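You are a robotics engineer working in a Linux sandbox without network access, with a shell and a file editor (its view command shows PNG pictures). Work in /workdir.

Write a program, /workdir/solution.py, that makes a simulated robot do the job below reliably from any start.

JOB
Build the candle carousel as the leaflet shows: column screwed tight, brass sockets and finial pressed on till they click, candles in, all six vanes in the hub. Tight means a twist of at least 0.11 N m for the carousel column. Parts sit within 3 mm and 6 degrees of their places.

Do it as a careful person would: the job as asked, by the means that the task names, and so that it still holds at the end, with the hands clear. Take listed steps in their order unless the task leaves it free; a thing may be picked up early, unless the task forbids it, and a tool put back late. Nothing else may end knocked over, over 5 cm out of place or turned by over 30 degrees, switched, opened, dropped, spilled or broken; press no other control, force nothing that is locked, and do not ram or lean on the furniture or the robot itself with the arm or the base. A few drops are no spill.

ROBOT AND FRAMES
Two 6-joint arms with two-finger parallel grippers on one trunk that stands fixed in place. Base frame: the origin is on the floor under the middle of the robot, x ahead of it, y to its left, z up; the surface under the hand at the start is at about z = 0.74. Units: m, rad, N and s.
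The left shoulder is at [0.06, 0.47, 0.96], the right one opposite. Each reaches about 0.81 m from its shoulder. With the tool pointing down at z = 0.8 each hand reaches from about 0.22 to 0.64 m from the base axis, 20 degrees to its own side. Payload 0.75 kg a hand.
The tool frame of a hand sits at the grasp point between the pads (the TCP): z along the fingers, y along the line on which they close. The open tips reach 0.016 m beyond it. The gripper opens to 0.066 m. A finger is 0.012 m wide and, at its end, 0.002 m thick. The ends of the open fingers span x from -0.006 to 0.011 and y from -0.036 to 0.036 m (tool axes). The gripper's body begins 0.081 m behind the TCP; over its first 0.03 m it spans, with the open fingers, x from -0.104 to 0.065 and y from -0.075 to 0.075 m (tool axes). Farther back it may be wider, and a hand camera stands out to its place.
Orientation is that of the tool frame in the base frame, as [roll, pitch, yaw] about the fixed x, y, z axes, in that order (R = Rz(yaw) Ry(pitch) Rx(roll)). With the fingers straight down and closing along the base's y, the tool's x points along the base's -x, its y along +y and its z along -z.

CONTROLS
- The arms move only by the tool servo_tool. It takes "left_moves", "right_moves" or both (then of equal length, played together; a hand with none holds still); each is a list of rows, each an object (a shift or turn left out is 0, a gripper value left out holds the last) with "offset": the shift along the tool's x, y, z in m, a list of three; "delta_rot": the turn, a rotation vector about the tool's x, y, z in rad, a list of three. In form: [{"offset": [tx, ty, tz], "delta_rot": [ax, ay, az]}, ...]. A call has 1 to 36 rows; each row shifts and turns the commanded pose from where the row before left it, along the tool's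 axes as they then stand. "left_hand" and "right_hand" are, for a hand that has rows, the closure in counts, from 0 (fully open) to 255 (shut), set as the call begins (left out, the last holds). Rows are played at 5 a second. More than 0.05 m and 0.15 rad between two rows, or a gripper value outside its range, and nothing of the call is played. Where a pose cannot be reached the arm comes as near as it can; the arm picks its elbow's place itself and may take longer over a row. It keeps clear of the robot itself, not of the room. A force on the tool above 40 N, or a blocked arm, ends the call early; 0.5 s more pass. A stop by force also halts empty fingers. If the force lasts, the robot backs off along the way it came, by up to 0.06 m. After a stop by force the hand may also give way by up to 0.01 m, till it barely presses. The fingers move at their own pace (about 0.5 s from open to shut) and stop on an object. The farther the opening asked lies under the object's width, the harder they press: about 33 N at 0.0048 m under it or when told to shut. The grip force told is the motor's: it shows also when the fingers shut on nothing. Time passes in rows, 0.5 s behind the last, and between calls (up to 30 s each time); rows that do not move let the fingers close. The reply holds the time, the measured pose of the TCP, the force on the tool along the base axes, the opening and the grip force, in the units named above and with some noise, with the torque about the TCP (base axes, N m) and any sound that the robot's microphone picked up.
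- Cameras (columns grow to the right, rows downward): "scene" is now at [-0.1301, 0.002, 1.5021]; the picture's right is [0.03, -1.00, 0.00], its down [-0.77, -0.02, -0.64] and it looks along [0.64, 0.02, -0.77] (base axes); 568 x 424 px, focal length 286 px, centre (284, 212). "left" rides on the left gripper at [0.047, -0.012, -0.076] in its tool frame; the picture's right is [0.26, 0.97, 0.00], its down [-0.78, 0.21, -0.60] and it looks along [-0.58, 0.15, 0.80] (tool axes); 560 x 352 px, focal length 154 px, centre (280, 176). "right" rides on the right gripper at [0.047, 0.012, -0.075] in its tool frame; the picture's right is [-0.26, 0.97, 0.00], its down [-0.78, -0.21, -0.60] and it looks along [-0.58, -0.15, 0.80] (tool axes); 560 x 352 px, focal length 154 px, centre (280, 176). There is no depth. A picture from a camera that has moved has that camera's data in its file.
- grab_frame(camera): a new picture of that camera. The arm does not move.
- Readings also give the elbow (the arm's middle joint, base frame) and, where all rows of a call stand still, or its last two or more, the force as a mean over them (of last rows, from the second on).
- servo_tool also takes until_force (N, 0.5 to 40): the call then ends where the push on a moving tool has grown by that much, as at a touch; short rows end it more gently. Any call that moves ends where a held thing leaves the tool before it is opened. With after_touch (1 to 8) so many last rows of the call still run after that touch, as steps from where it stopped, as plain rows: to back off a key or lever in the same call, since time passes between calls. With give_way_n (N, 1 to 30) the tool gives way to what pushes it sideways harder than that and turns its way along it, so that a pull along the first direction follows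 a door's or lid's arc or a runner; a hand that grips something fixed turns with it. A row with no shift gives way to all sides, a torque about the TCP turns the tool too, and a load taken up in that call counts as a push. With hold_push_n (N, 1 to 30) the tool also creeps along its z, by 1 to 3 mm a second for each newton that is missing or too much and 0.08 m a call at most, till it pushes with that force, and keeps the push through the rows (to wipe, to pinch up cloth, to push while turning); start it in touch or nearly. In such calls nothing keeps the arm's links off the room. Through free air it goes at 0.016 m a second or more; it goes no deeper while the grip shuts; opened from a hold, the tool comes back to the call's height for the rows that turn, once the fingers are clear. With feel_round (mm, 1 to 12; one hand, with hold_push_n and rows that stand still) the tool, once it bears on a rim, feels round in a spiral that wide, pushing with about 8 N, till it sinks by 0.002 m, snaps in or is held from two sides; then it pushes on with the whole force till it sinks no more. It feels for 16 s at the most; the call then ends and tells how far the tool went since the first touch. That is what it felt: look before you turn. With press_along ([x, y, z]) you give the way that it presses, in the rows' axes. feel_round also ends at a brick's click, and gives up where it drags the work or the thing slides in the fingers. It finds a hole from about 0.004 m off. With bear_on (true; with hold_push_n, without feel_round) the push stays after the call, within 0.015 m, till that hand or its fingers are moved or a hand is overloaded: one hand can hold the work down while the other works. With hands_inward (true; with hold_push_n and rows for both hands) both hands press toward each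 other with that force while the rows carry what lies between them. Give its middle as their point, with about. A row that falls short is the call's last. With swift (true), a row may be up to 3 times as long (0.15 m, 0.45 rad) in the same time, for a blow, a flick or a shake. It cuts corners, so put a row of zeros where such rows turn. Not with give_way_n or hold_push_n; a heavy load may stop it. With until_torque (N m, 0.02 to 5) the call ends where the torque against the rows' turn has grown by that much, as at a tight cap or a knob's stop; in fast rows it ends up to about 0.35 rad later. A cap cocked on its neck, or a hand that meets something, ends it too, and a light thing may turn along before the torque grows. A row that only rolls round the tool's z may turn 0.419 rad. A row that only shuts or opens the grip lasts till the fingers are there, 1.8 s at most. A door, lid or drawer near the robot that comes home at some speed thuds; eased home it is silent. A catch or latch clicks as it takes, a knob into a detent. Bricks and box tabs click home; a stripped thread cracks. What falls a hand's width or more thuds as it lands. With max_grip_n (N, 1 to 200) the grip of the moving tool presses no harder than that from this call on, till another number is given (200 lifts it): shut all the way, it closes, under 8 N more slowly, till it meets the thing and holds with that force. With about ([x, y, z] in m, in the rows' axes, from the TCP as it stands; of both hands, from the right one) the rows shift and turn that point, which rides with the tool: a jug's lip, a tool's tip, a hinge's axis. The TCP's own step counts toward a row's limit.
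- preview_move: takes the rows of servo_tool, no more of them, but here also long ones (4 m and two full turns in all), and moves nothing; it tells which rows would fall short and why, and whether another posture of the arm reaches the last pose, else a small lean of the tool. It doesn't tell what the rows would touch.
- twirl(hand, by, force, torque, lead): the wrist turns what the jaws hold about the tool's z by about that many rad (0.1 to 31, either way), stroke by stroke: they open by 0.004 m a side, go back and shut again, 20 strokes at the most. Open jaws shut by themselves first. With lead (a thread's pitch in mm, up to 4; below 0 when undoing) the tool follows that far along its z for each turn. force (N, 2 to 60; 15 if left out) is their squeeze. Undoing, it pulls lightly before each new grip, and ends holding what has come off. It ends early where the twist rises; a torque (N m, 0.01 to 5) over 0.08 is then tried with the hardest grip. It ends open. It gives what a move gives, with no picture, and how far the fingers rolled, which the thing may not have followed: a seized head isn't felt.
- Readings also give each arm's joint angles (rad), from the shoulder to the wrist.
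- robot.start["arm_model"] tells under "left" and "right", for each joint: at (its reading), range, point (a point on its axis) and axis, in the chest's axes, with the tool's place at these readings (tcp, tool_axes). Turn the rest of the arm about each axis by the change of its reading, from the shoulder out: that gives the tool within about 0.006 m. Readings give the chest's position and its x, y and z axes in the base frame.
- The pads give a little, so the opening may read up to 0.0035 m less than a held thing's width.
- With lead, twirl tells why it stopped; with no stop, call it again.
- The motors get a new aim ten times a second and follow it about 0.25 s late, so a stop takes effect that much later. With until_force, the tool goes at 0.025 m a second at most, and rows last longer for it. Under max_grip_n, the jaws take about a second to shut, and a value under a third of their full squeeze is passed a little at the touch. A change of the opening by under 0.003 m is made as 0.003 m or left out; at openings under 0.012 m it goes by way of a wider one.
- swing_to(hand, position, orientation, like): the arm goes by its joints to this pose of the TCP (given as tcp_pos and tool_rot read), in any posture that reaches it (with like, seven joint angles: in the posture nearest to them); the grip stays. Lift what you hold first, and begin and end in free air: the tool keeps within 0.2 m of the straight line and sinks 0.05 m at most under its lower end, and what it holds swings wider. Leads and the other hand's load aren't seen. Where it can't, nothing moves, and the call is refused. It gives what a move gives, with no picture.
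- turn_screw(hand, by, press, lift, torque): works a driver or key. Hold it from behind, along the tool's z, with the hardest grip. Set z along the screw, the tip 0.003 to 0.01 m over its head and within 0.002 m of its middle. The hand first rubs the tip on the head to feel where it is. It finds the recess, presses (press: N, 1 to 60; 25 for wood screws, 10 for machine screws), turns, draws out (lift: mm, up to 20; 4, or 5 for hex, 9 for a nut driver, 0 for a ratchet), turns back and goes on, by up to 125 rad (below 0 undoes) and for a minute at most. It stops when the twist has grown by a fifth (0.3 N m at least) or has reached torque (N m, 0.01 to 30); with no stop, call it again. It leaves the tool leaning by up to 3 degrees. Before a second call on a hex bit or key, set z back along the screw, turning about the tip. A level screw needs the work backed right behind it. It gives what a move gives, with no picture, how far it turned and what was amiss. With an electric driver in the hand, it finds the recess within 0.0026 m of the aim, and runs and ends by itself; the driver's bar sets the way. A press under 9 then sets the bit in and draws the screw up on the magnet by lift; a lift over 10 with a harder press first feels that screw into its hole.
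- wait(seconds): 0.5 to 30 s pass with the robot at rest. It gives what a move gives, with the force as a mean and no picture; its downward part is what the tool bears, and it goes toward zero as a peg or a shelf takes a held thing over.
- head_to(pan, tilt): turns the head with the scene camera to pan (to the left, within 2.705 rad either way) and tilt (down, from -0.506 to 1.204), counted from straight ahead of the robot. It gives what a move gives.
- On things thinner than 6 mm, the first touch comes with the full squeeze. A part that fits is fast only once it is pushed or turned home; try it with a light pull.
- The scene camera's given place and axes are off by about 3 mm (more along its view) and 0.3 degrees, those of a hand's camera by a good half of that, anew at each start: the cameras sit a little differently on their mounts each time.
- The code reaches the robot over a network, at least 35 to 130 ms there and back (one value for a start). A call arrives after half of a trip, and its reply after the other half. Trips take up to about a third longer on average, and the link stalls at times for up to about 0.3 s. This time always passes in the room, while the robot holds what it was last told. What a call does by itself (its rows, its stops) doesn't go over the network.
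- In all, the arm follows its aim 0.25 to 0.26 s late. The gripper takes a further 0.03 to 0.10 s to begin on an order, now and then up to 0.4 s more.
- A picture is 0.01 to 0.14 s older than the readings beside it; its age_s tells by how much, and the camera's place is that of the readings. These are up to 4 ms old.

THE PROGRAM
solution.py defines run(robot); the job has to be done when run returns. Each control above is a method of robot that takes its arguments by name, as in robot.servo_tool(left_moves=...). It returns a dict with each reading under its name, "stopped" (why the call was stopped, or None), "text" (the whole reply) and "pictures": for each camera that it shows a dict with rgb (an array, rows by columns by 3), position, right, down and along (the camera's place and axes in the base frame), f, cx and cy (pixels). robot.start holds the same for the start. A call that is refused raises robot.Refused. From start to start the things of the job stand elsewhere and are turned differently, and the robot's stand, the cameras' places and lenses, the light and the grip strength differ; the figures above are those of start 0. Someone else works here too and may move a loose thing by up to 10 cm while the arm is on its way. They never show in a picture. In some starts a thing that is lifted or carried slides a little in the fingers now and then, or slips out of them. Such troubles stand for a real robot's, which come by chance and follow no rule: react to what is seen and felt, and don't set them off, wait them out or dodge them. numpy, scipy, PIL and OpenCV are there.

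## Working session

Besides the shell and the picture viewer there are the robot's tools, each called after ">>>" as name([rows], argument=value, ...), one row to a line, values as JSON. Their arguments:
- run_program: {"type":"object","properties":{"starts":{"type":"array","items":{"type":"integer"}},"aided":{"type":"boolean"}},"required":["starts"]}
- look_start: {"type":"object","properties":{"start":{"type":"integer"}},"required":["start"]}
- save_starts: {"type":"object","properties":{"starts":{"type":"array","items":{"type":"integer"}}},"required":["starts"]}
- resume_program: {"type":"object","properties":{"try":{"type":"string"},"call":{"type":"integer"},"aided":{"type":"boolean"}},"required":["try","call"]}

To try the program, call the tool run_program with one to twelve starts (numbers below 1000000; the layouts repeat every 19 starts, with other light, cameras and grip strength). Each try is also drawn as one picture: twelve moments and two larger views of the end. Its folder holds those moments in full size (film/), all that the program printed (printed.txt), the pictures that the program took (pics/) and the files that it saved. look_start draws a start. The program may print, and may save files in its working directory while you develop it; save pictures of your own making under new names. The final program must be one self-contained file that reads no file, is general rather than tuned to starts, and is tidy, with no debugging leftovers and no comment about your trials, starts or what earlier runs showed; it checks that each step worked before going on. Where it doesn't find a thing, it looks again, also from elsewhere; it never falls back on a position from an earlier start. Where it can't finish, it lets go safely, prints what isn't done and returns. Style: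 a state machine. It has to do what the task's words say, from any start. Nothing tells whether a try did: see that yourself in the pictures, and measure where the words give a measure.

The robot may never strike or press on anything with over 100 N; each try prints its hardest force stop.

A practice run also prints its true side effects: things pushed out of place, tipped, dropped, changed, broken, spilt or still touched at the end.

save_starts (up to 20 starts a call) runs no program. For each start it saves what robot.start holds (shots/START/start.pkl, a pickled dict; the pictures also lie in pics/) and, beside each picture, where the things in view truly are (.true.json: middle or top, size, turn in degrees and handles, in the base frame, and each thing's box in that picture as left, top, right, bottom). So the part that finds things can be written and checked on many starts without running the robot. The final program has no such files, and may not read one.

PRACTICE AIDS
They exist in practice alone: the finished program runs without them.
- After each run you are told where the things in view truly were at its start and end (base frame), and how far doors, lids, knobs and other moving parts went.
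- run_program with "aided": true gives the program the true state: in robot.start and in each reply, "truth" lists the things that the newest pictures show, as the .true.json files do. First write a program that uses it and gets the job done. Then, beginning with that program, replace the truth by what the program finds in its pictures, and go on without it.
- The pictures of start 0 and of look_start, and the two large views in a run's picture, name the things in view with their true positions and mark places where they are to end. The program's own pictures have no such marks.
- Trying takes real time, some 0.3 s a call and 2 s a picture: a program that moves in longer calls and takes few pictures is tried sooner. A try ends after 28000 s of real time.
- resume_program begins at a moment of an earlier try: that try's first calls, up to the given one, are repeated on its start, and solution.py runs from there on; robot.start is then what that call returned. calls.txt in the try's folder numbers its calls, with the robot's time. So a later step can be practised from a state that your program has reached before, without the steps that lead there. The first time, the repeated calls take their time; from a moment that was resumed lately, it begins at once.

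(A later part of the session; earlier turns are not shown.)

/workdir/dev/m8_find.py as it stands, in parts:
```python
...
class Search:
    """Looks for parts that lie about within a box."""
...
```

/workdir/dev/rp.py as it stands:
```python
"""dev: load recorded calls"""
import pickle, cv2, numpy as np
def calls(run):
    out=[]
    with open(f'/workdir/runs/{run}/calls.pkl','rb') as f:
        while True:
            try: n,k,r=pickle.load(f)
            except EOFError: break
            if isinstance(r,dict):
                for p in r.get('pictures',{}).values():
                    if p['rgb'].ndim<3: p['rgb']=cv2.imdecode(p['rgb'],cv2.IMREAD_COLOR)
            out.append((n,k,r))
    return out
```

```bash
cd /workdir/dev
mkdir -p data; cp /tmp/[SDL]_02*.pkl data/; for p in p4 p7 p8 p10; do echo "#### $p"; cat $p.py; done; grep -h "^   \[" ../runs/02[0-5]_start6/printed.txt | cut -c1-260 | sed 's/\[[0-9]* //' | sed 's/t=[0-9.]*\]//' | sort | uniq -c | sort -rn | head -20
```

```text
#### p4
from dv import *
def run(robot):
    robot,S=load(robot,'010_start6/state.pkl'); arm=S.arms['right']; sh=SHAPES['column']; R=[v for v in S.V if v.camera=='right']
    S.foot=shift(.5049,-.0889,.7514)
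    W=hand_pose(apply(S.foot,[0,0,.025]),azimuth(arm,S.foot[:3,3]),0.45,0)@shift(-PAD)
    travel(arm,W@shift(0,0,-0.04),rest=2,opening=0.03)
    print('miss',mm(arm.arrive(W@shift(0,0,-0.03),W,0.001)))
    arm.rest(5,opening=0); print('width',arm.opening); H=inv(arm.T)@S.foot
    goal=shift(.455,-.117,.7514); W2=goal@inv(H)
    arm.glide(shift(0,0,.025)@W,rest=2); status(arm,H,S.foot); v=arm.look(); f=refine(SHAPES['foot'],arm.T@H,[v]); print('held',show(inv(arm.T@H)@f.T),f.score)
    arm.glide(shift(0,0,.025)@W2,rest=2); status(arm,H,goal)
    arm.glide(W2,rest=2); status(arm,H,goal); arm.rest(3,opening=0.03); S.foot=arm.T@H
    arm.glide(W2@shift(0,0,-.06),rest=2); V=[arm.look()]
    f=refine(SHAPES['foot'],shift(*S.foot[:2,3],.7514),V,stiffness=FLAT); S.foot=f.T; print('foot',show(f.T),f.score)
    T=shift(.2607,-.0664,.761)@turn(2,np.radians(16))@turn(1,np.radians(87.8))
    W=hand_pose(apply(T,[0,0,0.08]),np.radians(16),-0.25,0)@shift(-PAD+[0,0,.003]); G=inv(T)@W
    travel(arm,W@shift(0,0,-0.06),rest=2,opening=0.055)
    print('miss',mm(arm.arrive(W@shift(0,0,-0.03),W,0.001)))
    arm.rest(5,opening=0); print('width',arm.opening); H=inv(arm.T)@T
    arm.glide(shift(0,0,0.12)@W,rest=2); v2=arm.look()
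    f=refine(sh,arm.T@H,[v2],spread=(0.002,0.05)); print('held',show(H),'->',show(inv(arm.T)@f.T),f.score); H=inv(arm.T)@f.T
    goal=shift(.385,-.20,.7514)@turn(2,np.radians(110)); W=goal@inv(H)
    travel(arm,shift(0,0,0.04)@W,height=0.94,rest=2)
    arm.glide(shift(0,0,0.008)@W,rest=2); status(arm,H,goal)
    arm.glide(shift(0,0,-0.003)@W,rest=2); status(arm,H,goal)
    T=arm.T@H; arm.rest(3,opening=0.055); arm.glide(W@shift(0,0,-.05),rest=2); V=[arm.look()]
    arm.glide(shift(0,0,0.13)@W@shift(0,0,-.05)); az=azimuth(arm,T[:3,3])
    T=shift(*T[:2,3],.7514); W=hand_pose(apply(T,[0,0,.134]),az,0,0)
    arm.follow(arm.sweep(arm.goal,arm.chain.inverse(W@shift(0,0,-.08))),rest=2); V.append(arm.look())
    f=refine(sh,T,V,stiffness=FLAT); print('standing',show(f.T),f.score); T=shift(f.T[:3,3]); W=hand_pose(apply(T,[0,0,.134]),az,0,0)
    print('miss',mm(arm.arrive(W@shift(0,0,-0.03),W,0.0007)))
    arm.rest(5,opening=0); H=inv(arm.T)@T
    arm.glide(shift(0,0,0.06)@W,rest=2); V.append(arm.look())
    f=refine(sh,arm.T@H,V[-1:],spread=(0.002,0.05)); print('held',show(H),'->',show(inv(arm.T)@f.T),f.score); H=inv(arm.T)@f.T
    goal=S.foot@shift(0,0,.018); W=goal@inv(H)
    arm.glide(shift(0,0,0.04)@W,rest=2); V.append(arm.look())
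    f=refine(SHAPES['foot'],S.foot,V[-1:],[(sh,arm.T@H)],stiffness=FLAT); print('foot',show(f.T),f.score); S.foot=shift(f.T[:3,3])@turn(2,np.radians(ypr(f.T)[0]))
    goal=S.foot@shift(0,0,.018); W=goal@inv(H)
    print('miss',mm(arm.arrive(shift(0,0,0.04)@W,shift(0,0,0.016)@W,0.0005,H[:3,3]))); V.append(arm.look())
    S.H,S.W,S.goal=H,W,goal; sheet([v.rgb for v in V],3,'a.png'); save(S)
#### p7
from dv import *
def run(robot):
    robot,S=load(robot,'016_start6/state.pkl'); arm=S.arms['right']; c=arm.chain; H,W,goal=S.H,S.W,S.goal; p=H[:3,3]; sh=SHAPES['column']
    arm.glide(shift(0,0,.035)@W,rest=2); arm.resync()
    W=turned(W,[0,0,2.6],goal[:3,3]); print(c.inverse(W))
    arm.follow(arm.sweep(arm.goal,c.inverse(shift(0,0,.035)@W))); arm.glide(shift(0,0,.018)@W,rest=2)
    for off in ((0,0),(.001,0),(-.001,0),(0,.001),(0,-.001)):
        if peck(arm,W,p,.0115,off)<.0102: break
    arm.glide(shift(0,0,.004)@W,rest=2); status(arm,H,goal); save(S,'in.pkl')
    q0=c.inverse(W)
    def roll(to,z,F,n):
        q=c.inverse(shift(0,0,z)@W); q[5]=to
        J=arm.rates(p)[:3]; a1=q+arm.play.mean(0); a1[1]=q[1]+arm.play[1,1]+F*-J[2,1]/265
        a0=c.inverse(arm.aim); a0=a0+c.offsets(a0)
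        arm.send(arm.rows(a0+np.linspace(0,1,n+1)[1:,None]*(a1-a0))+[{'offset':[0,0,0]}]*2); arm.goal=arm.q
        return a1[5]-arm.q[5]
    for stroke in range(3):
        for a in np.arange(q0[5]+.6,2.9,.6):
            z=(arm.T@H)[2,3]-goal[2,3]
            lag=roll(a,z,6,4); v=arm.look(); 
            r=robot.grab_frame(camera='scene'); tr={t['name']:t for t in r.get('truth',[])}
            print(f'q6 {a:.2f} lag {lag*1000:.1f} off',mm((arm.T@H)[:3,3]-goal[:3,3]),'F',arm.force,'M',arm.reply['right_wrist_torque'][2],[(tr[n]['centre'][2],tr[n]['yaw']) for n in ('carousel foot','carousel column') if n in tr])
        save(S,f's{stroke}.pkl'); z=(arm.T@H)[2,3]-goal[2,3]
        roll(a,z,0,1); arm.rest(3,opening=.034); roll(q0[5],z,0,20); arm.goal=arm.q; arm.settle(shift(0,0,z)@W,within=(.0007,.002,.02)); arm.rest(5,opening=0)
    save(S)
#### p8
from dv import *
def run(robot):
    robot,S=load(robot,'022_start6/state.pkl'); arm=S.arms['right']; c=arm.chain; H,W,goal=S.H,S.W,S.goal; p=H[:3,3]
    W=turned(W,[0,0,2.6],goal[:3,3]); q0=c.inverse(W)
    arm.resync()
    def roll(to,z,F,n):
        q=c.inverse(shift(0,0,z)@W); q[5]=to
        J=arm.rates(p)[:3]; a1=q+arm.play.mean(0); a1[1]=q[1]+arm.play[1,1]+F*-J[2,1]/265
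        a0=c.inverse(arm.aim); a0=a0+c.offsets(a0)
        arm.send(arm.rows(a0+np.linspace(0,1,n+1)[1:,None]*(a1-a0))+[{'offset':[0,0,0]}]*2); arm.goal=arm.q
        return a1[5]-arm.q[5]
    done=0
    for stroke in range(4):
        z=(arm.T@H)[2,3]-goal[2,3]; roll(q0[5],z,6,2)
        for a in np.arange(q0[5]+.45,2.9,.45):
            z=(arm.T@H)[2,3]-goal[2,3]
            lag=roll(a,z,6,4); M=[arm.reply['right_wrist_torque'][2]]+[arm.rest(1)['right_wrist_torque'][2] for k in range(2)]
            r=robot.grab_frame(camera='scene'); tr={t['name']:t for t in r.get('truth',[])}
            print(f'q6 {a:.2f} lag {lag*1000:.1f} off',mm((arm.T@H)[:3,3]-goal[:3,3]),'Fz',arm.force[2],'M',M,[(tr[n]['centre'][2],tr[n]['yaw']) for n in ('carousel foot','carousel column') if n in tr])
            if np.mean(M)>.15: done+=1
            if done>=3: break
        save(S,f's{stroke}.pkl'); z=(arm.T@H)[2,3]-goal[2,3]
        roll(a,z,0,1); arm.rest(3,opening=.034)
        if done>=3: break
        roll(q0[5],z,0,20); arm.goal=arm.q; arm.resync(); arm.settle(shift(0,0,z)@W,within=(.0007,.002,.02)); arm.rest(5,opening=0)
    arm.rest(3,opening=.05); arm.glide(shift(0,0,.06)@arm.T)
    save(S)
#### p10
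from dv import *
UP=np.diag([.005**-2,.005**-2,.002**-2,.01**-2,.01**-2,.2**-2])
def run(robot):
    robot,S=load(robot,'024_start6/state.pkl'); arm=S.arms['right']; c=arm.chain; col=SHAPES['column']; hub=SHAPES['hub']; vane=SHAPES['vane']
    arm.resync(); arm.glide(shift(0,0,.02)@arm.T)
    f=refine(vane,shift(.315,.081,.766)@turn(1,.05),S.V); print(show(f.T),f.score); T=f.T
    G=hand_pose((.012,0,.005),0,np.radians(25))@shift(-PAD)
    travel(arm,T@G@shift(0,0,-.1),height=.99)
    H0,H=pick(S,arm,'vane',T,G,.01); S.H0=H0
    goal=S.hub@VANE_PLACES[5]; W=goal@inv(H)
    travel(arm,shift(-.02,-.03,.06)@W,height=.99,rest=2); vs=[arm.look()]; vs[-1].tool=arm.T
    for d in ((.0,.03,.035),(0,-.03,.035),(0,0,.025)):
        arm.glide(shift(d)@W,rest=2); vs.append(arm.look()); vs[-1].tool=arm.T
    f=refine(hub,S.hub,vs,stiffness=UP); print('hub',show(S.hub),'->',show(f.T),f.score)
    for v in vs: g=refine(vane,v.tool@H,[v],spread=(.001,.03)); print(show(inv(v.tool)@g.T),g.score)
    sheet([draw(v,[(hub,f.T),(vane,v.tool@H)],scale=2,size=100) for v in vs],4,'col.png')
    S.hub=f.T; S.H=H; S.vs=vs; save(S,'held.pkl')
    goal=f.T@VANE_PLACES[5]; W=goal@inv(H); p=apply(H,[0,0,-.013]); S.W=W; S.goal=goal
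    for off in ((0,0),(.001,0),(-.001,0),(0,.001),(0,-.001),(.002,0),(-.002,0),(0,0)):
        arm.glide(shift(0,0,.017)@W,rest=1)
        z=peck(arm,W,p,.013,off); where(robot.grab_frame(camera='scene'),'hub')
    arm.glide(shift(0,0,.001)@W,step=.005,rest=2); status(arm,H,goal); v=arm.look()
    arm.rest(4,opening=.025); arm.glide(shift(0,0,.04)@W,rest=2); v2=arm.look(); f=refine(vane,goal,[v2],spread=(.002,.05)); print(show(goal),show(f.T),f.score)
    sheet([draw(v,[(vane,goal)]),draw(v2,[(vane,f.T)])],2,'end.png'); where(robot.grab_frame(camera='scene'),'hub','vane')
    save(S)
```

```bash
cd /workdir/dev; ls ../runs/01[1-9]_start6/solution.py | head -20; grep -l "snap" ../runs/0*/printed.txt; for r in 013 014; do echo "## $r"; cut -c1-200 ../runs/${r}_start6/printed.txt | tail -22; done; echo; cat p3.py; tail -22 ../runs/025_start6/printed.txt | cut -c1-200; tail -14 ../runs/023_start6/printed.txt | cut -c1-200
```

```text
../runs/011_start6/solution.py
../runs/012_start6/solution.py
../runs/013_start6/solution.py
../runs/014_start6/solution.py
../runs/015_start6/solution.py
../runs/016_start6/solution.py
../runs/017_start6/solution.py
../runs/018_start6/solution.py
../runs/019_start6/solution.py
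../runs/011_start6/printed.txt
## 013
[260.7 -66.4 761. ] ypr[80.  85.8 64.2] 0.6194359415860089
miss [ 0.3  0.5 -0.4]
width 0.0205
held [80.1 -0.4 31.1] ypr[-178.6  -73.5  178.6] -> [79.9  0.5 30.5] ypr[-178.3  -73.8  178.4] 0.6114428872990227
held [79.9  0.5 30.5] ypr[-178.3  -73.8  178.4] -> [79.3 -0.5 30.8] ypr[ 179.8  -73.8 -179.9] 0.6031965163386994
foot [504.9 -88.9 751.7] ypr[-0.1  0.3 -0.4] 0.6951285905124136
miss [ 0.1 -1.2 -1.6]
 n 68 off [ 0.1 -1.2 14.4] tilt [ 0.3 -0.1  0.1] F [-6.8 -2.9  1.4] w 0.0205
saved hover.pkl at call 68
0.012 n 69 off [ 1.   1.2 12. ] tilt [ 0.2 -0.3  0.1] F [-6.38 -3.    1.9 ] w 0.0205
0.009 n 70 off [ 1.2  1.6 11.9] tilt [0.1 0.1 0. ] F [-8.04 -4.31  3.9 ] w 0.0205
0.006 n 71 off [ 1.2  1.9 11.8] tilt [0.3 0.1 0. ] F [-7.35 -4.95  5.38] w 0.0205
0.003 n 72 off [ 1.7  3.4 11.4] tilt [ 0.4  0.  -0. ] F [-5.87 -4.27  6.68] w 0.0205
0.0 n 73 off [ 1.8  4.6 11.2] tilt [ 0.7  0.1 -0.1] F [-7.25 -4.14  8.22] w 0.0205
rel [ 2.4 -1.5 11.3] ypr[0.6 1.1 0.5] 0.5829969711379576
saved on.pkl at call 74
-0.3 n 75 off [1.5 2.1 3.8] tilt [  0.3  -0.3 -17.5] F [6.55 4.28 0.91] w 0.0205
-0.6 n 76 off [1.9 2.  3.8] tilt [  0.4  -0.4 -34.4] F [5.86 4.17 1.23] w 0.0205
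rel [0.4 0.2 4.5] ypr[-33.8   0.7   0.2] 0.6460117895571553
saved state.pkl at call 77
## 014
  r = _umath_linalg.det(a, signature=signature)
Traceback (most recent call last):
  File "solution.py", line 11, in run
    arm.follow(arm.sweep(arm.goal,q),rest=2); V.append(arm.look())
               ~~~~~~~~~^^^^^^^^^^^^
  File "/workdir/dev/lib.py", line 751, in sweep
    cost = np.maximum(norm(np.diff(T[:, :3, 3], axis=0)) / 0.04, norm(rotvec(T[1:] @ inv(T[:-1]))) / 0.135)
                                                                      ~~~~~~^^^^^^^^^^^^^^^^^^^^^
  File "/workdir/dev/lib.py", line 55, in rotvec
    return Rotation.from_matrix(T[..., :3, :3]).as_rotvec()
           ~~~~~~~~~~~~~~~~~~~~^^^^^^^^^^^^^^^^
  File "scipy/spatial/transform/_rotation.pyx", line 1159, in scipy.spatial.transform._rotation.Rotation.from_matrix
numpy.linalg.LinAlgError: SVD did not converge

from dv import *
def run(robot):
    robot,S=load(robot,'013_start6/state.pkl'); arm=S.arms['right']; sh=SHAPES['column']
    T=S.goal@shift(0,0,.005)
    arm.rest(3,opening=0.05); W=arm.chain.forward(arm.goal)
    arm.glide(W@shift(0,0,-0.05),rest=2); V=[arm.look()]
    az=azimuth(arm,T[:3,3]); W=hand_pose(apply(T,[0,0,.134]),az,0.4,0)
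    q=arm.chain.inverse(W@shift(0,0,-.07)); print(q)
    U=shift(0,0,0.12)@arm.chain.forward(arm.goal); arm.glide(U)
    arm.follow(arm.sweep(arm.goal,q),rest=2); V.append(arm.look())
    f=refine(sh,T,V); print(show(f.T),f.score); T=f.T
    W=hand_pose(apply(T,[0,0,.132]),az,0.04,0); print(arm.chain.inverse(W))
    print('miss',mm(arm.arrive(hand_pose(apply(T,[0,0,.15]),az,0.15,0),W,0.0007)),show(arm.T))
    V.append(arm.look()); save(S,'top.pkl')
    for k in range(3):
        arm.note(robot.twirl(hand='right',by=6.28,force=15,torque=0.16,lead=1.25)); print(show(arm.T),arm.opening,arm.force,arm.reply['right_wrist_torque'],arm.reply['stopped'])
        V.append(arm.look()); f=refine(sh,T,V[-1:]); print('  col',show(f.T),f.score)
        r=robot.grab_frame(camera='scene'); where(r,'column','foot')
    sheet([v.rgb for v in V],3,'a.png')
    save(S)
 aim [-1.  0.] n 10 [-0.7  0.2 15.1] [-0.7 -0.  13.8] [-0.6 -0.1 13.4] F [-2.46 -2.38  1.49]
   truth fan hub [0.454, -0.121, 0.919] yaw 74.0 tilt 1
 aim [0. 1.] n 7 [-0.1  0.9 15.1] [ 0.9  1.6 14.5] [ 2.7  2.9 14.5] F [-3.22 -2.91  4.78]
   truth fan hub [0.454, -0.121, 0.919] yaw 69.0 tilt 1
 aim [ 0. -1.] n 4 [ 0.3 -1.1 16.1] [ 0.3 -1.2  9.5] [ 0.7 -0.9 11.5] F [-0.69 -0.77 -3.26]
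   truth fan hub [0.454, -0.121, 0.919] yaw 69.0 tilt 0
 aim [2. 0.] n 10 [ 2.4 -0.2 15.7] [ 3.  -0.  14.6] [ 3.1 -0.  14.5] F [-3.17 -2.67  3.16]
   truth fan hub [0.454, -0.121, 0.919] yaw 71.0 tilt 1
 aim [-2.  0.] n 4 [-1.7  0.  15.7] [-0.8  0.5 13.1] [-0.6  0.4  7.9] F [-5.06 -4.99 -1.21]
   truth fan hub [0.454, -0.121, 0.919] yaw 72.0 tilt 0
 aim [0 0] n 4 [ 0.1  0.1 15.7] [ 0.5  0.5 11.7] [0.4 0.2 9.9] F [-2.95 -3.55  0.08]
   truth fan hub [0.454, -0.12, 0.919] yaw 72.0 tilt 0
 n 529 off [-0.2 -1.3  3.8] tilt [ 0.   0.  -0.3] F [6.91 6.64 0.  ] w 0.0088
[ 471.6 -115.9  929.3] ypr[11.8  0.2  0. ] [ 472.2 -116.7  930.8] ypr[11.5  1.8 -0.5] 0.28665321824664197
   truth fan hub [0.454, -0.121, 0.919] yaw 68.0 tilt 2
   truth fan vane [0.42, 0.387, 0.746] yaw 9.0 tilt 31
   truth fan vane [0.363, 0.154, 0.764] yaw 0.0 tilt 3
   truth fan vane [0.52, -0.111, 0.928] yaw 8.0 tilt 5
   truth fan vane [0.518, 0.23, 0.764] yaw 0.0 tilt 3
   truth fan vane [0.518, 0.155, 0.764] yaw 0.0 tilt 3
   truth fan vane [0.518, 0.08, 0.764] yaw 0.0 tilt 3
saved state.pkl at call 534
saved s0.pkl at call 292
q6 -2.10 lag 8.4 off [-0.7  1.  -5.4] Fz 7.11 M [0.04, 0.04, 0.02] [(0.766, -111.0), (0.86, -111.0)]
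q6 -1.65 lag 5.3 off [-0.1  1.8 -5.6] Fz 7.04 M [0.05, 0.04, 0.02] [(0.766, -111.0), (0.86, -137.0)]
q6 -1.20 lag 9.7 off [ 0.7  2.3 -5.9] Fz 10.76 M [0.05, 0.04, 0.06] [(0.766, -111.0), (0.86, -162.0)]
q6 -0.75 lag 9.4 off [ 1.8  2.5 -5.9] Fz 8.57 M [0.05, 0.06, 0.07] [(0.766, -111.0), (0.86, 172.0)]
q6 -0.30 lag 5.8 off [ 3.2  2.1 -6. ] Fz 10.75 M [0.04, 0.08, 0.07] [(0.766, -111.0), (0.86, 146.0)]
q6 0.15 lag 6.6 off [ 3.4  0.8 -6. ] Fz 6.05 M [0.06, 0.04, 0.02] [(0.766, -111.0), (0.86, 120.0)]
q6 0.60 lag 9.2 off [ 3.9  0.3 -6.2] Fz 8.93 M [0.05, 0.06, 0.07] [(0.766, -111.0), (0.86, 94.0)]
q6 1.05 lag 6.6 off [ 3.8 -1.2 -6.3] Fz 8.04 M [0.09, 0.12, 0.12] [(0.766, -111.0), (0.86, 68.0)]
q6 1.50 lag 18.9 off [ 3.1 -2.1 -6.6] Fz 7.97 M [0.18, 0.18, 0.13] [(0.766, -111.0), (0.86, 48.0)]
q6 1.95 lag 21.2 off [ 2.8 -3.7 -7.3] Fz 11.48 M [0.25, 0.2, 0.22] [(0.766, -111.0), (0.86, 48.0)]
q6 2.40 lag 12.7 off [ 0.4 -4.2 -7.5] Fz 8.9 M [0.23, 0.21, 0.23] [(0.766, -111.0), (0.86, 48.0)]
saved s1.pkl at call 348
saved state.pkl at call 352
```

```bash
cd /workdir; ls; ls dev; wc -l dev/m[0-9]_*.py dev/dv.py
```

```text
dev
mont.py
pics
runs
shots
solution.py
start0
up.py
v
__pycache__
ba.py
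base.py
data
dry.sh
dv.py
e1.py
e2.py
e3.py
e4.py
e5.py
e6.py
e7.py
go.sh
lib.py
m1_kin.py
m2_cal.py
m3_shape.py
m4_world.py
m5_parts.py
m6_arm.py
m7_way.py
m8_find.py
mk.sh
mk6.py
mkcal.py
mon.sh
old
old.py
p1.py
p10.py
p2.py
p3.py
p4.py
p5.py
p6.py
p7.py
p8.py
p9.py
plot.py
rec.py
rp.py
s1.py
sheet.py
t1.py
t2.py
t3.py
t4.py
t5.py
t6.py
t_K.py
t_a.py
t_cal.py
t_cal2.py
t_cal3.py
t_cal4.py
t_cal5.py
t_cal6.py
t_col.py
t_col2.py
t_col3.py
t_col4.py
t_col5.py
t_det0.py
t_det1.py
t_dim1.py
t_dim2.py
t_dim3.py
t_dim4.py
t_dim5.py
t_err.py
t_fing.py
t_fit.py
t_fric.py
t_grip.py
t_ik.py
t_leaf.py
t_map.py
t_mat.py
t_mount.py
t_ortho.py
t_stat.py
t_steps.py
  190 dev/m1_kin.py
  179 dev/m2_cal.py
  268 dev/m3_shape.py
   44 dev/m4_world.py
   97 dev/m5_parts.py
  166 dev/m6_arm.py
   72 dev/m7_way.py
  259 dev/m8_find.py
  118 dev/dv.py
 1393 total
```

```bash
cd /workdir/dev; cat m1_kin.py m2_cal.py
```

```text
"""Builds the candle carousel: column, sockets, candles, hub, vanes, finial."""
import functools
import itertools

import cv2
import numpy as np
from scipy import ndimage
from scipy.spatial import ConvexHull
from scipy.spatial.transform import Rotation

# ---------------------------------------------------------------- geometry

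EX, EY, EZ = np.eye(3)
HANDS = ('left', 'right')


def unit(v):
    v = np.asarray(v, float)
    return v / np.maximum(np.linalg.norm(v, axis=-1, keepdims=True), 1e-12)


def norm(v):
    return np.linalg.norm(v, axis=-1)


def wrap(angle, period=2 * np.pi):
    return (angle + period / 2) % period - period / 2


def turn(axis, angle):
    """Homogeneous turn about coordinate axis 0, 1 or 2; the angle may be an array."""
    angle = np.asarray(angle, float)
    T = np.zeros(angle.shape + (4, 4))
    i, j = (axis + 1) % 3, (axis + 2) % 3
    T[..., axis, axis] = T[..., 3, 3] = 1
    T[..., i, i] = T[..., j, j] = np.cos(angle)
    T[..., j, i] = np.sin(angle)
    T[..., i, j] = -np.sin(angle)
    return T


def shift(x, y=None, z=None):
    p = np.asarray(x, float) if y is None else np.stack(np.broadcast_arrays(x, y, z), -1)
    T = np.zeros(p.shape[:-1] + (4, 4)) + np.eye(4)
    T[..., :3, 3] = p
    return T


def pose(position, rotvec=(0, 0, 0)):
    T = shift(position)
    T[..., :3, :3] = Rotation.from_rotvec(rotvec).as_matrix()
    return T


def rotvec(T):
    return Rotation.from_matrix(T[..., :3, :3]).as_rotvec()


def inv(T):
    out = np.zeros_like(T)
    out[..., :3, :3] = np.swapaxes(T[..., :3, :3], -1, -2)
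    out[..., :3, 3] = -np.einsum('...ij,...j->...i', out[..., :3, :3], T[..., :3, 3])
    out[..., 3, 3] = 1
    return out


def apply(T, points):
    """Points (n, 3) or one point under one pose or a stack of poses."""
    points = np.asarray(points, float)
    if points.ndim == 1:
        return T[..., :3, :3] @ points + T[..., :3, 3]
    return points @ np.swapaxes(T[..., :3, :3], -1, -2) + T[..., None, :3, 3]


def turned(T, vector, centre=None):
    """T turned by a base-frame rotation vector about a point (its own origin by default)."""
    centre = T[:3, 3] if centre is None else np.asarray(centre)
    return pose(centre, vector) @ shift(-centre) @ T


def arc(a, b):
    """The least rotation vector that takes direction a to direction b."""
    axis = np.cross(a, b)
    if norm(axis) < 1e-9 and np.dot(a, b) < 0:
        axis = np.cross(a, EX if abs(a[0]) < 0.9 else EY) * 1e-9
    return unit(axis) * np.arctan2(norm(axis), np.dot(a, b))


def angle_between(a, b):
    return np.arccos(np.clip(np.sum(unit(a) * unit(b), -1), -1, 1))


def blend(A, B, s):
    return pose(A[:3, 3] + s * (B[:3, 3] - A[:3, 3]), s * rotvec(B @ inv(A))) @ shift(-A[:3, 3]) @ A


def hand_pose(position, azimuth=0.0, lean=0.0, roll=0.0):
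    """Fingers down, leaning to point toward the azimuth, the camera trailing when roll is 0."""
    return shift(position) @ turn(2, azimuth) @ turn(1, np.pi - np.asarray(lean)) @ turn(2, roll)


# -------------------------------------------------------------- kinematics

class Chain:
    """One arm's links, with the errors of its readings (joint zeros, sag, camera seat)."""

    UPPER = np.array([0.05955, 0.0, 0.3])
    FORE, HAND = 0.3, 0.2
    LOW = np.array([-3.0, -1.75, 0.30, -2.98, -1.78, -2.98])
    HIGH = np.array([3.0, 1.20, 2.95, 2.98, 2.14, 2.98])
    SPREAD = np.array([.03, .03, .03, .08, .05, .05] + [.002] * 3 + [.004] * 3 + [.008] * 3)

    def __init__(self, hand, start):
        self.side = 1 if hand == 'right' else -1
        self.shoulder = np.array(start['chest position']) + start['arm_model'][hand]['point'][1]
        self.seat = inv(read_pose(start, hand)) @ camera_pose(start['pictures'][hand])
        self.error = np.zeros(len(self.SPREAD))

    def frames(self, q):
        """Elbow, wrist and tool frames for joint angles (..., 6)."""
        q = np.moveaxis(np.asarray(q, float), -1, 0)
        s = self.side
        elbow = shift(self.shoulder) @ turn(2, s * q[0]) @ turn(1, q[1]) @ shift(self.UPPER)
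        wrist = elbow @ turn(1, q[2] - np.pi / 2) @ shift(self.FORE, 0, 0) @ turn(0, s * q[3])
        tool = wrist @ turn(1, q[4]) @ turn(0, s * q[5]) @ turn(1, np.pi / 2) @ shift(0, 0, self.HAND)
        return elbow, wrist, tool

    def forward(self, q):
        return self.frames(q)[2]

    def inverse(self, T, flip=1):
        """Joint angles with the wrist bent the way that flip says; NaN out of reach."""
        d = T[..., :3, 3] - self.HAND * T[..., :3, 2] - self.shoulder
        azimuth, upper = np.arctan2(d[..., 1], d[..., 0]), norm(self.UPPER)
        crank = np.arctan2(self.UPPER[0], self.UPPER[2])
        c = (norm(d) ** 2 - upper ** 2 - self.FORE ** 2) / (2 * upper * self.FORE)
        bend = np.arccos(np.where(abs(c) <= 1, c, np.nan))
        lift = np.arctan2(norm(d[..., :2]), d[..., 2]) \
            - np.arctan2(self.FORE * np.sin(bend), upper + self.FORE * np.cos(bend))
        M = inv(turn(2, azimuth) @ turn(1, lift + bend - np.pi / 2)) @ T @ turn(1, -np.pi / 2)
        pitch = flip * np.arccos(np.clip(M[..., 0, 0], -1, 1))
        twist = np.arctan2(flip * M[..., 1, 0], -flip * M[..., 2, 0])
        N = inv(turn(0, twist) @ turn(1, pitch)) @ M
        roll = np.arctan2(N[..., 2, 1], N[..., 1, 1])
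        s = self.side
        return np.stack([s * azimuth, lift - crank, bend + crank, s * twist, pitch, s * roll], -1)

    def inverse_near(self, T, q):
        options = np.stack([self.inverse(T, 1), self.inverse(T, -1)])
        options[..., [3, 5]] = q[[3, 5]] + wrap(options[..., [3, 5]] - q[[3, 5]])
        return options[int(abs(options[1, 3] - q[3]) < abs(options[0, 3] - q[3]))]

    def offsets(self, q, error=None):
        """True joint angles less their readings."""
        e = self.error if error is None else error
        q = np.asarray(q, float)
        fore = np.sin(q[..., 1] + q[..., 2])
        hand = np.sin(q[..., 1] + q[..., 2]) * np.cos(q[..., 4]) \
            + np.cos(q[..., 1] + q[..., 2]) * np.sin(q[..., 4]) * np.cos(q[..., 3])
        out = np.zeros(q.shape) + e[:6]
        out[..., 1] += e[12] * (np.sin(q[..., 1] + 0.2) + fore - 1.5)
        out[..., 2] += e[13] * (fore + 0.4 * hand - 1.1)
        out[..., 4] += e[14] * hand
        return out

    def correction(self, q, error=None):
        """Takes a pose as it is read at joint readings q to the true one."""
        return self.forward(q + self.offsets(q, error)) @ inv(self.forward(q))

    def true_camera(self, T, q, error=None):
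        e = self.error if error is None else error
        return self.correction(q, e) @ T @ pose(e[6:9], e[9:12])

    def allowed(self, q_true, margin=0.0):
        q = q_true - self.offsets(np.nan_to_num(q_true))
        return np.all((q >= self.LOW + margin) & (q <= self.HIGH - margin), -1)


def read_pose(reply, hand):
    return pose(reply[hand + '_tcp_pos'], Rotation.from_euler('xyz', reply[hand + '_tool_rot']).as_rotvec())


def read_joints(reply, hand):
    return np.array(reply[hand + '_joint angles'])[[0, 1, 3, 4, 5, 6]]


def camera_pose(picture):
    axes = np.array([picture['right'], picture['down'], picture['along']]).T
    return pose(picture['position'], Rotation.from_matrix(axes).as_rotvec())


# ------------------------------------------------------------------- views

class View:
    """A picture with its camera's read pose, and the true pose once that is known."""

    def __init__(self, camera, picture, joints=None, opening=0.0):
        self.camera, self.joints, self.opening = camera, joints, opening
        self.rgb = np.ascontiguousarray(picture['rgb'])
        self.f, self.centre = picture['f'], np.array([picture['cx'], picture['cy']]) - 0.5
        self.read = camera_pose(picture)
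        self.T = self.read
        self.near = np.full(self.rgb.shape[:2], np.inf, np.float32)
        self.cache = {}

    @property
    def eye(self):
        return self.T[:3, 3]

    def project(self, points):
        """Pixels and depths of base-frame points (..., 3)."""
        p = (np.asarray(points) - self.eye) @ self.T[:3, :3]
        return p[..., :2] / np.maximum(p[..., 2:], 1e-3) * self.f + self.centre, p[..., 2]

    def rays(self, pixels):
        p = (np.asarray(pixels, float) - self.centre) / self.f
        return np.concatenate([p, np.ones(p.shape[:-1] + (1,))], -1) @ self.T[:3, :3].T

    def on_level(self, pixels, z):
        d = self.rays(pixels)
        return self.eye + d * ((z - self.eye[2]) / np.minimum(d[..., 2], -1e-6))[..., None]

    def sees(self, pixels, depth):
        h, w = self.near.shape
        u, v = np.rint(np.moveaxis(np.clip(pixels, -9, 9999), -1, 0)).astype(int)
        inside = (depth > 0.015) & (u >= 2) & (u < w - 2) & (v >= 2) & (v < h - 2)
        return inside & (depth < self.near[np.clip(v, 0, h - 1), np.clip(u, 0, w - 1)])


def sample(image, pixels):
    """Bilinear values of a float32 image at pixels (..., 2)."""
    flat = np.clip(pixels, -9, 9999).reshape(-1, 2).astype(np.float32)
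    count = len(flat)
    if not count:
        return np.zeros(pixels.shape[:-1] + image.shape[2:], np.float32)
    grid = np.pad(flat, ((0, -count % 256), (0, 0))).reshape(-1, 256, 2)
    out = cv2.remap(image, grid, None, cv2.INTER_LINEAR, borderMode=cv2.BORDER_REPLICATE)
    return out.reshape((-1,) + image.shape[2:])[:count].reshape(pixels.shape[:-1] + image.shape[2:])


# ------------------------------------------------------------- calibration

def features(view):
    grey = cv2.cvtColor(view.rgb, cv2.COLOR_RGB2GRAY)
    grey = cv2.resize(grey, None, fx=1.5, fy=1.5, interpolation=cv2.INTER_CUBIC)
    mask = cv2.erode(np.isinf(view.near).astype(np.uint8), np.ones((9, 9), np.uint8))
    mask = cv2.resize(mask, grey.shape[::-1], interpolation=cv2.INTER_NEAREST)
    keys, marks = cv2.SIFT_create(1200, contrastThreshold=0.012).detectAndCompute(grey, mask)
    if marks is None:
        return np.zeros((0, 2)), np.zeros((0, 128), np.float32)
    pixels = (np.array([k.pt for k in keys]) + 0.25) / 1.5 - 0.5
    return pixels, np.sqrt(marks / marks.sum(1, keepdims=True))


def feature_tracks(views):
    """Spots seen in several views, as rows of (view, track, u, v)."""
    found = [features(v) for v in views]
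    first = np.cumsum([0] + [len(f[0]) for f in found])
    root = np.arange(first[-1])

    def find(k):
        while root[k] != k:
            root[k] = k = root[root[k]]
        return k

    for i, j in itertools.combinations(range(len(views)), 2):
        (pi, mi), (pj, mj) = found[i], found[j]
        if min(len(pi), len(pj)) < 20 or views[i].T[:3, 2] @ views[j].T[:3, 2] < 0.5:
            continue
        score = mi @ mj.T
        best, two = score.argmax(1), np.partition(score, -2, axis=1)[:, -2:]
        a = np.flatnonzero((1 - two[:, 1] < 0.6 * (1 - two[:, 0])) & (score.argmax(0)[best] == np.arange(len(best))))
        b = best[a]
        if len(a) < 12:
            continue
        xi, xj = (pi[a] - views[i].centre) / views[i].f, (pj[b] - views[j].centre) / views[j].f
        _, good = cv2.findEssentialMat(xi, xj, np.eye(3), cv2.RANSAC, 0.999, 0.006)
        if good is not None and good.sum() >= 10:
            for k in np.flatnonzero(good):
                root[find(first[i] + a[k])] = find(first[j] + b[k])
    groups = {}
    for i, (pixels, _) in enumerate(found):
        for k, pixel in enumerate(pixels):
            groups.setdefault(find(first[i] + k), []).append((i, *pixel))
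    tracks = [g for g in groups.values() if len({row[0] for row in g}) >= max(3, 0.9 * len(g))]
    return np.array([(i, n, u, v) for n, g in enumerate(tracks) for i, u, v in g]).reshape(-1, 4)


class Rig:
    """Both arms and the head camera, calibrated against each other on what they see."""

    SPREAD = np.concatenate([Chain.SPREAD, Chain.SPREAD, [.003, .003, .005, .005, .005, .005]])

    def __init__(self, start):
        self.chain = {hand: Chain(hand, start) for hand in HANDS}
        self.head_error = np.zeros(6)
        self.information = np.diag(self.SPREAD ** -2)

    def true_camera(self, view, errors=None):
        errors = self.errors() if errors is None else errors
        n = len(Chain.SPREAD)
        if view.camera == 'scene':
            return view.read @ pose(errors[-6:-3], errors[-3:])
        k = HANDS.index(view.camera)
        return self.chain[view.camera].true_camera(view.read, view.joints, errors[k * n:k * n + n])

    def errors(self):
        return np.concatenate([self.chain[hand].error for hand in HANDS] + [self.head_error])

    def adopt(self, errors, views):
        n = len(Chain.SPREAD)
        self.chain['left'].error, self.chain['right'].error, self.head_error = np.split(errors, [n, 2 * n])
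        for view in views:
            view.T = self.true_camera(view)

    def rates(self, views):
        """How each view's eye shifts and turns with each of the errors."""
        errors = self.errors()
        T = np.array([self.true_camera(view) for view in views])
        moved = np.array([[self.true_camera(view, errors + 1e-5 * e) for e in np.eye(len(errors))] for view in views])
        shifts = moved[..., :3, 3] - T[:, None, :3, 3]
        return shifts / 1e-5, rotvec((moved @ inv(T)[:, None]).reshape(-1, 4, 4)).reshape(shifts.shape) / 1e-5

    def calibrate(self, views):
        """Bundle adjustment of the reading errors on spots that several views share."""
        rows = feature_tracks(views)
        cam, spot, pixel = rows[:, 0].astype(int), rows[:, 1].astype(int), rows[:, 2:]
        f = np.array([v.f for v in views])[cam, None]
        slope = (pixel - np.array([v.centre for v in views])[cam]) / f
        spread, errors, count = self.SPREAD, self.errors(), spot.max() + 1
        weight = np.ones(len(cam))

        def per_spot(values):
            out = np.zeros((count,) + values.shape[1:])
            np.add.at(out, spot, values)
            return out

        for step in range(24):
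            T = np.array([view.T for view in views])
            if step % 4 == 0:
                d_eye, d_turn = self.rates(views)
            R, eye = T[cam, :3, :3], T[cam, :3, 3]
            if step < 12:
                ray = unit(np.einsum('nij,nj->ni', R, np.c_[slope, np.ones(len(cam))]))
                across = (np.eye(3) - ray[:, :, None] * ray[:, None, :]) * weight[:, None, None]
                normal = per_spot(across) + 1e-9 * np.eye(3)
                X = np.linalg.solve(normal, per_spot(across @ eye[..., None]))[..., 0]
                wide = np.linalg.eigvalsh(normal)[:, 0] > 0.004 * per_spot(weight)
            arm = X[spot] - eye
            local = np.einsum('nji,nj->ni', R, arm)
            depth = np.maximum(local[:, 2:], 0.02)
            miss = (local[:, :2] / depth - slope) * f
            scale = max(0.45, 12 * 0.75 ** step)
            weight = (wide[spot] & (local[:, 2] > 0.05)) / (1 + (norm(miss) / scale) ** 2) ** (1 if step < 14 else 1.5) + 1e-9
            J = np.concatenate([np.eye(2) + np.zeros((len(cam), 1, 1)), -(local[:, :2] / depth)[..., None]], 2)
            JX = (J * (f / depth)[..., None]) @ np.swapaxes(R, 1, 2)
            JE = np.cross(JX, arm[:, None]) @ np.swapaxes(d_turn[cam], 1, 2) - JX @ np.swapaxes(d_eye[cam], 1, 2)
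            w = (weight / (2 * scale) ** 2)[:, None, None]
            XT = np.swapaxes(JX, 1, 2) * w
            V = np.linalg.inv(per_spot(XT @ JX) + 10 * np.eye(3))
            W, g = per_spot(XT @ JE), per_spot(XT @ miss[..., None])
            flat, flat_w = JE.reshape(-1, len(errors)), (JE * w).reshape(-1, len(errors))
            H = flat_w.T @ flat - W.reshape(-1, len(errors)).T @ (V @ W).reshape(-1, len(errors)) + np.diag(spread ** -2)
            b = flat_w.T @ miss.ravel() - W.reshape(-1, len(errors)).T @ (V @ g).ravel() + errors / spread ** 2
            change = -np.linalg.solve(H, b)
            errors = errors + change
            X = X - (V @ (g + W @ change[:, None]))[..., 0]
            self.adopt(errors, views)
        self.information = H
```

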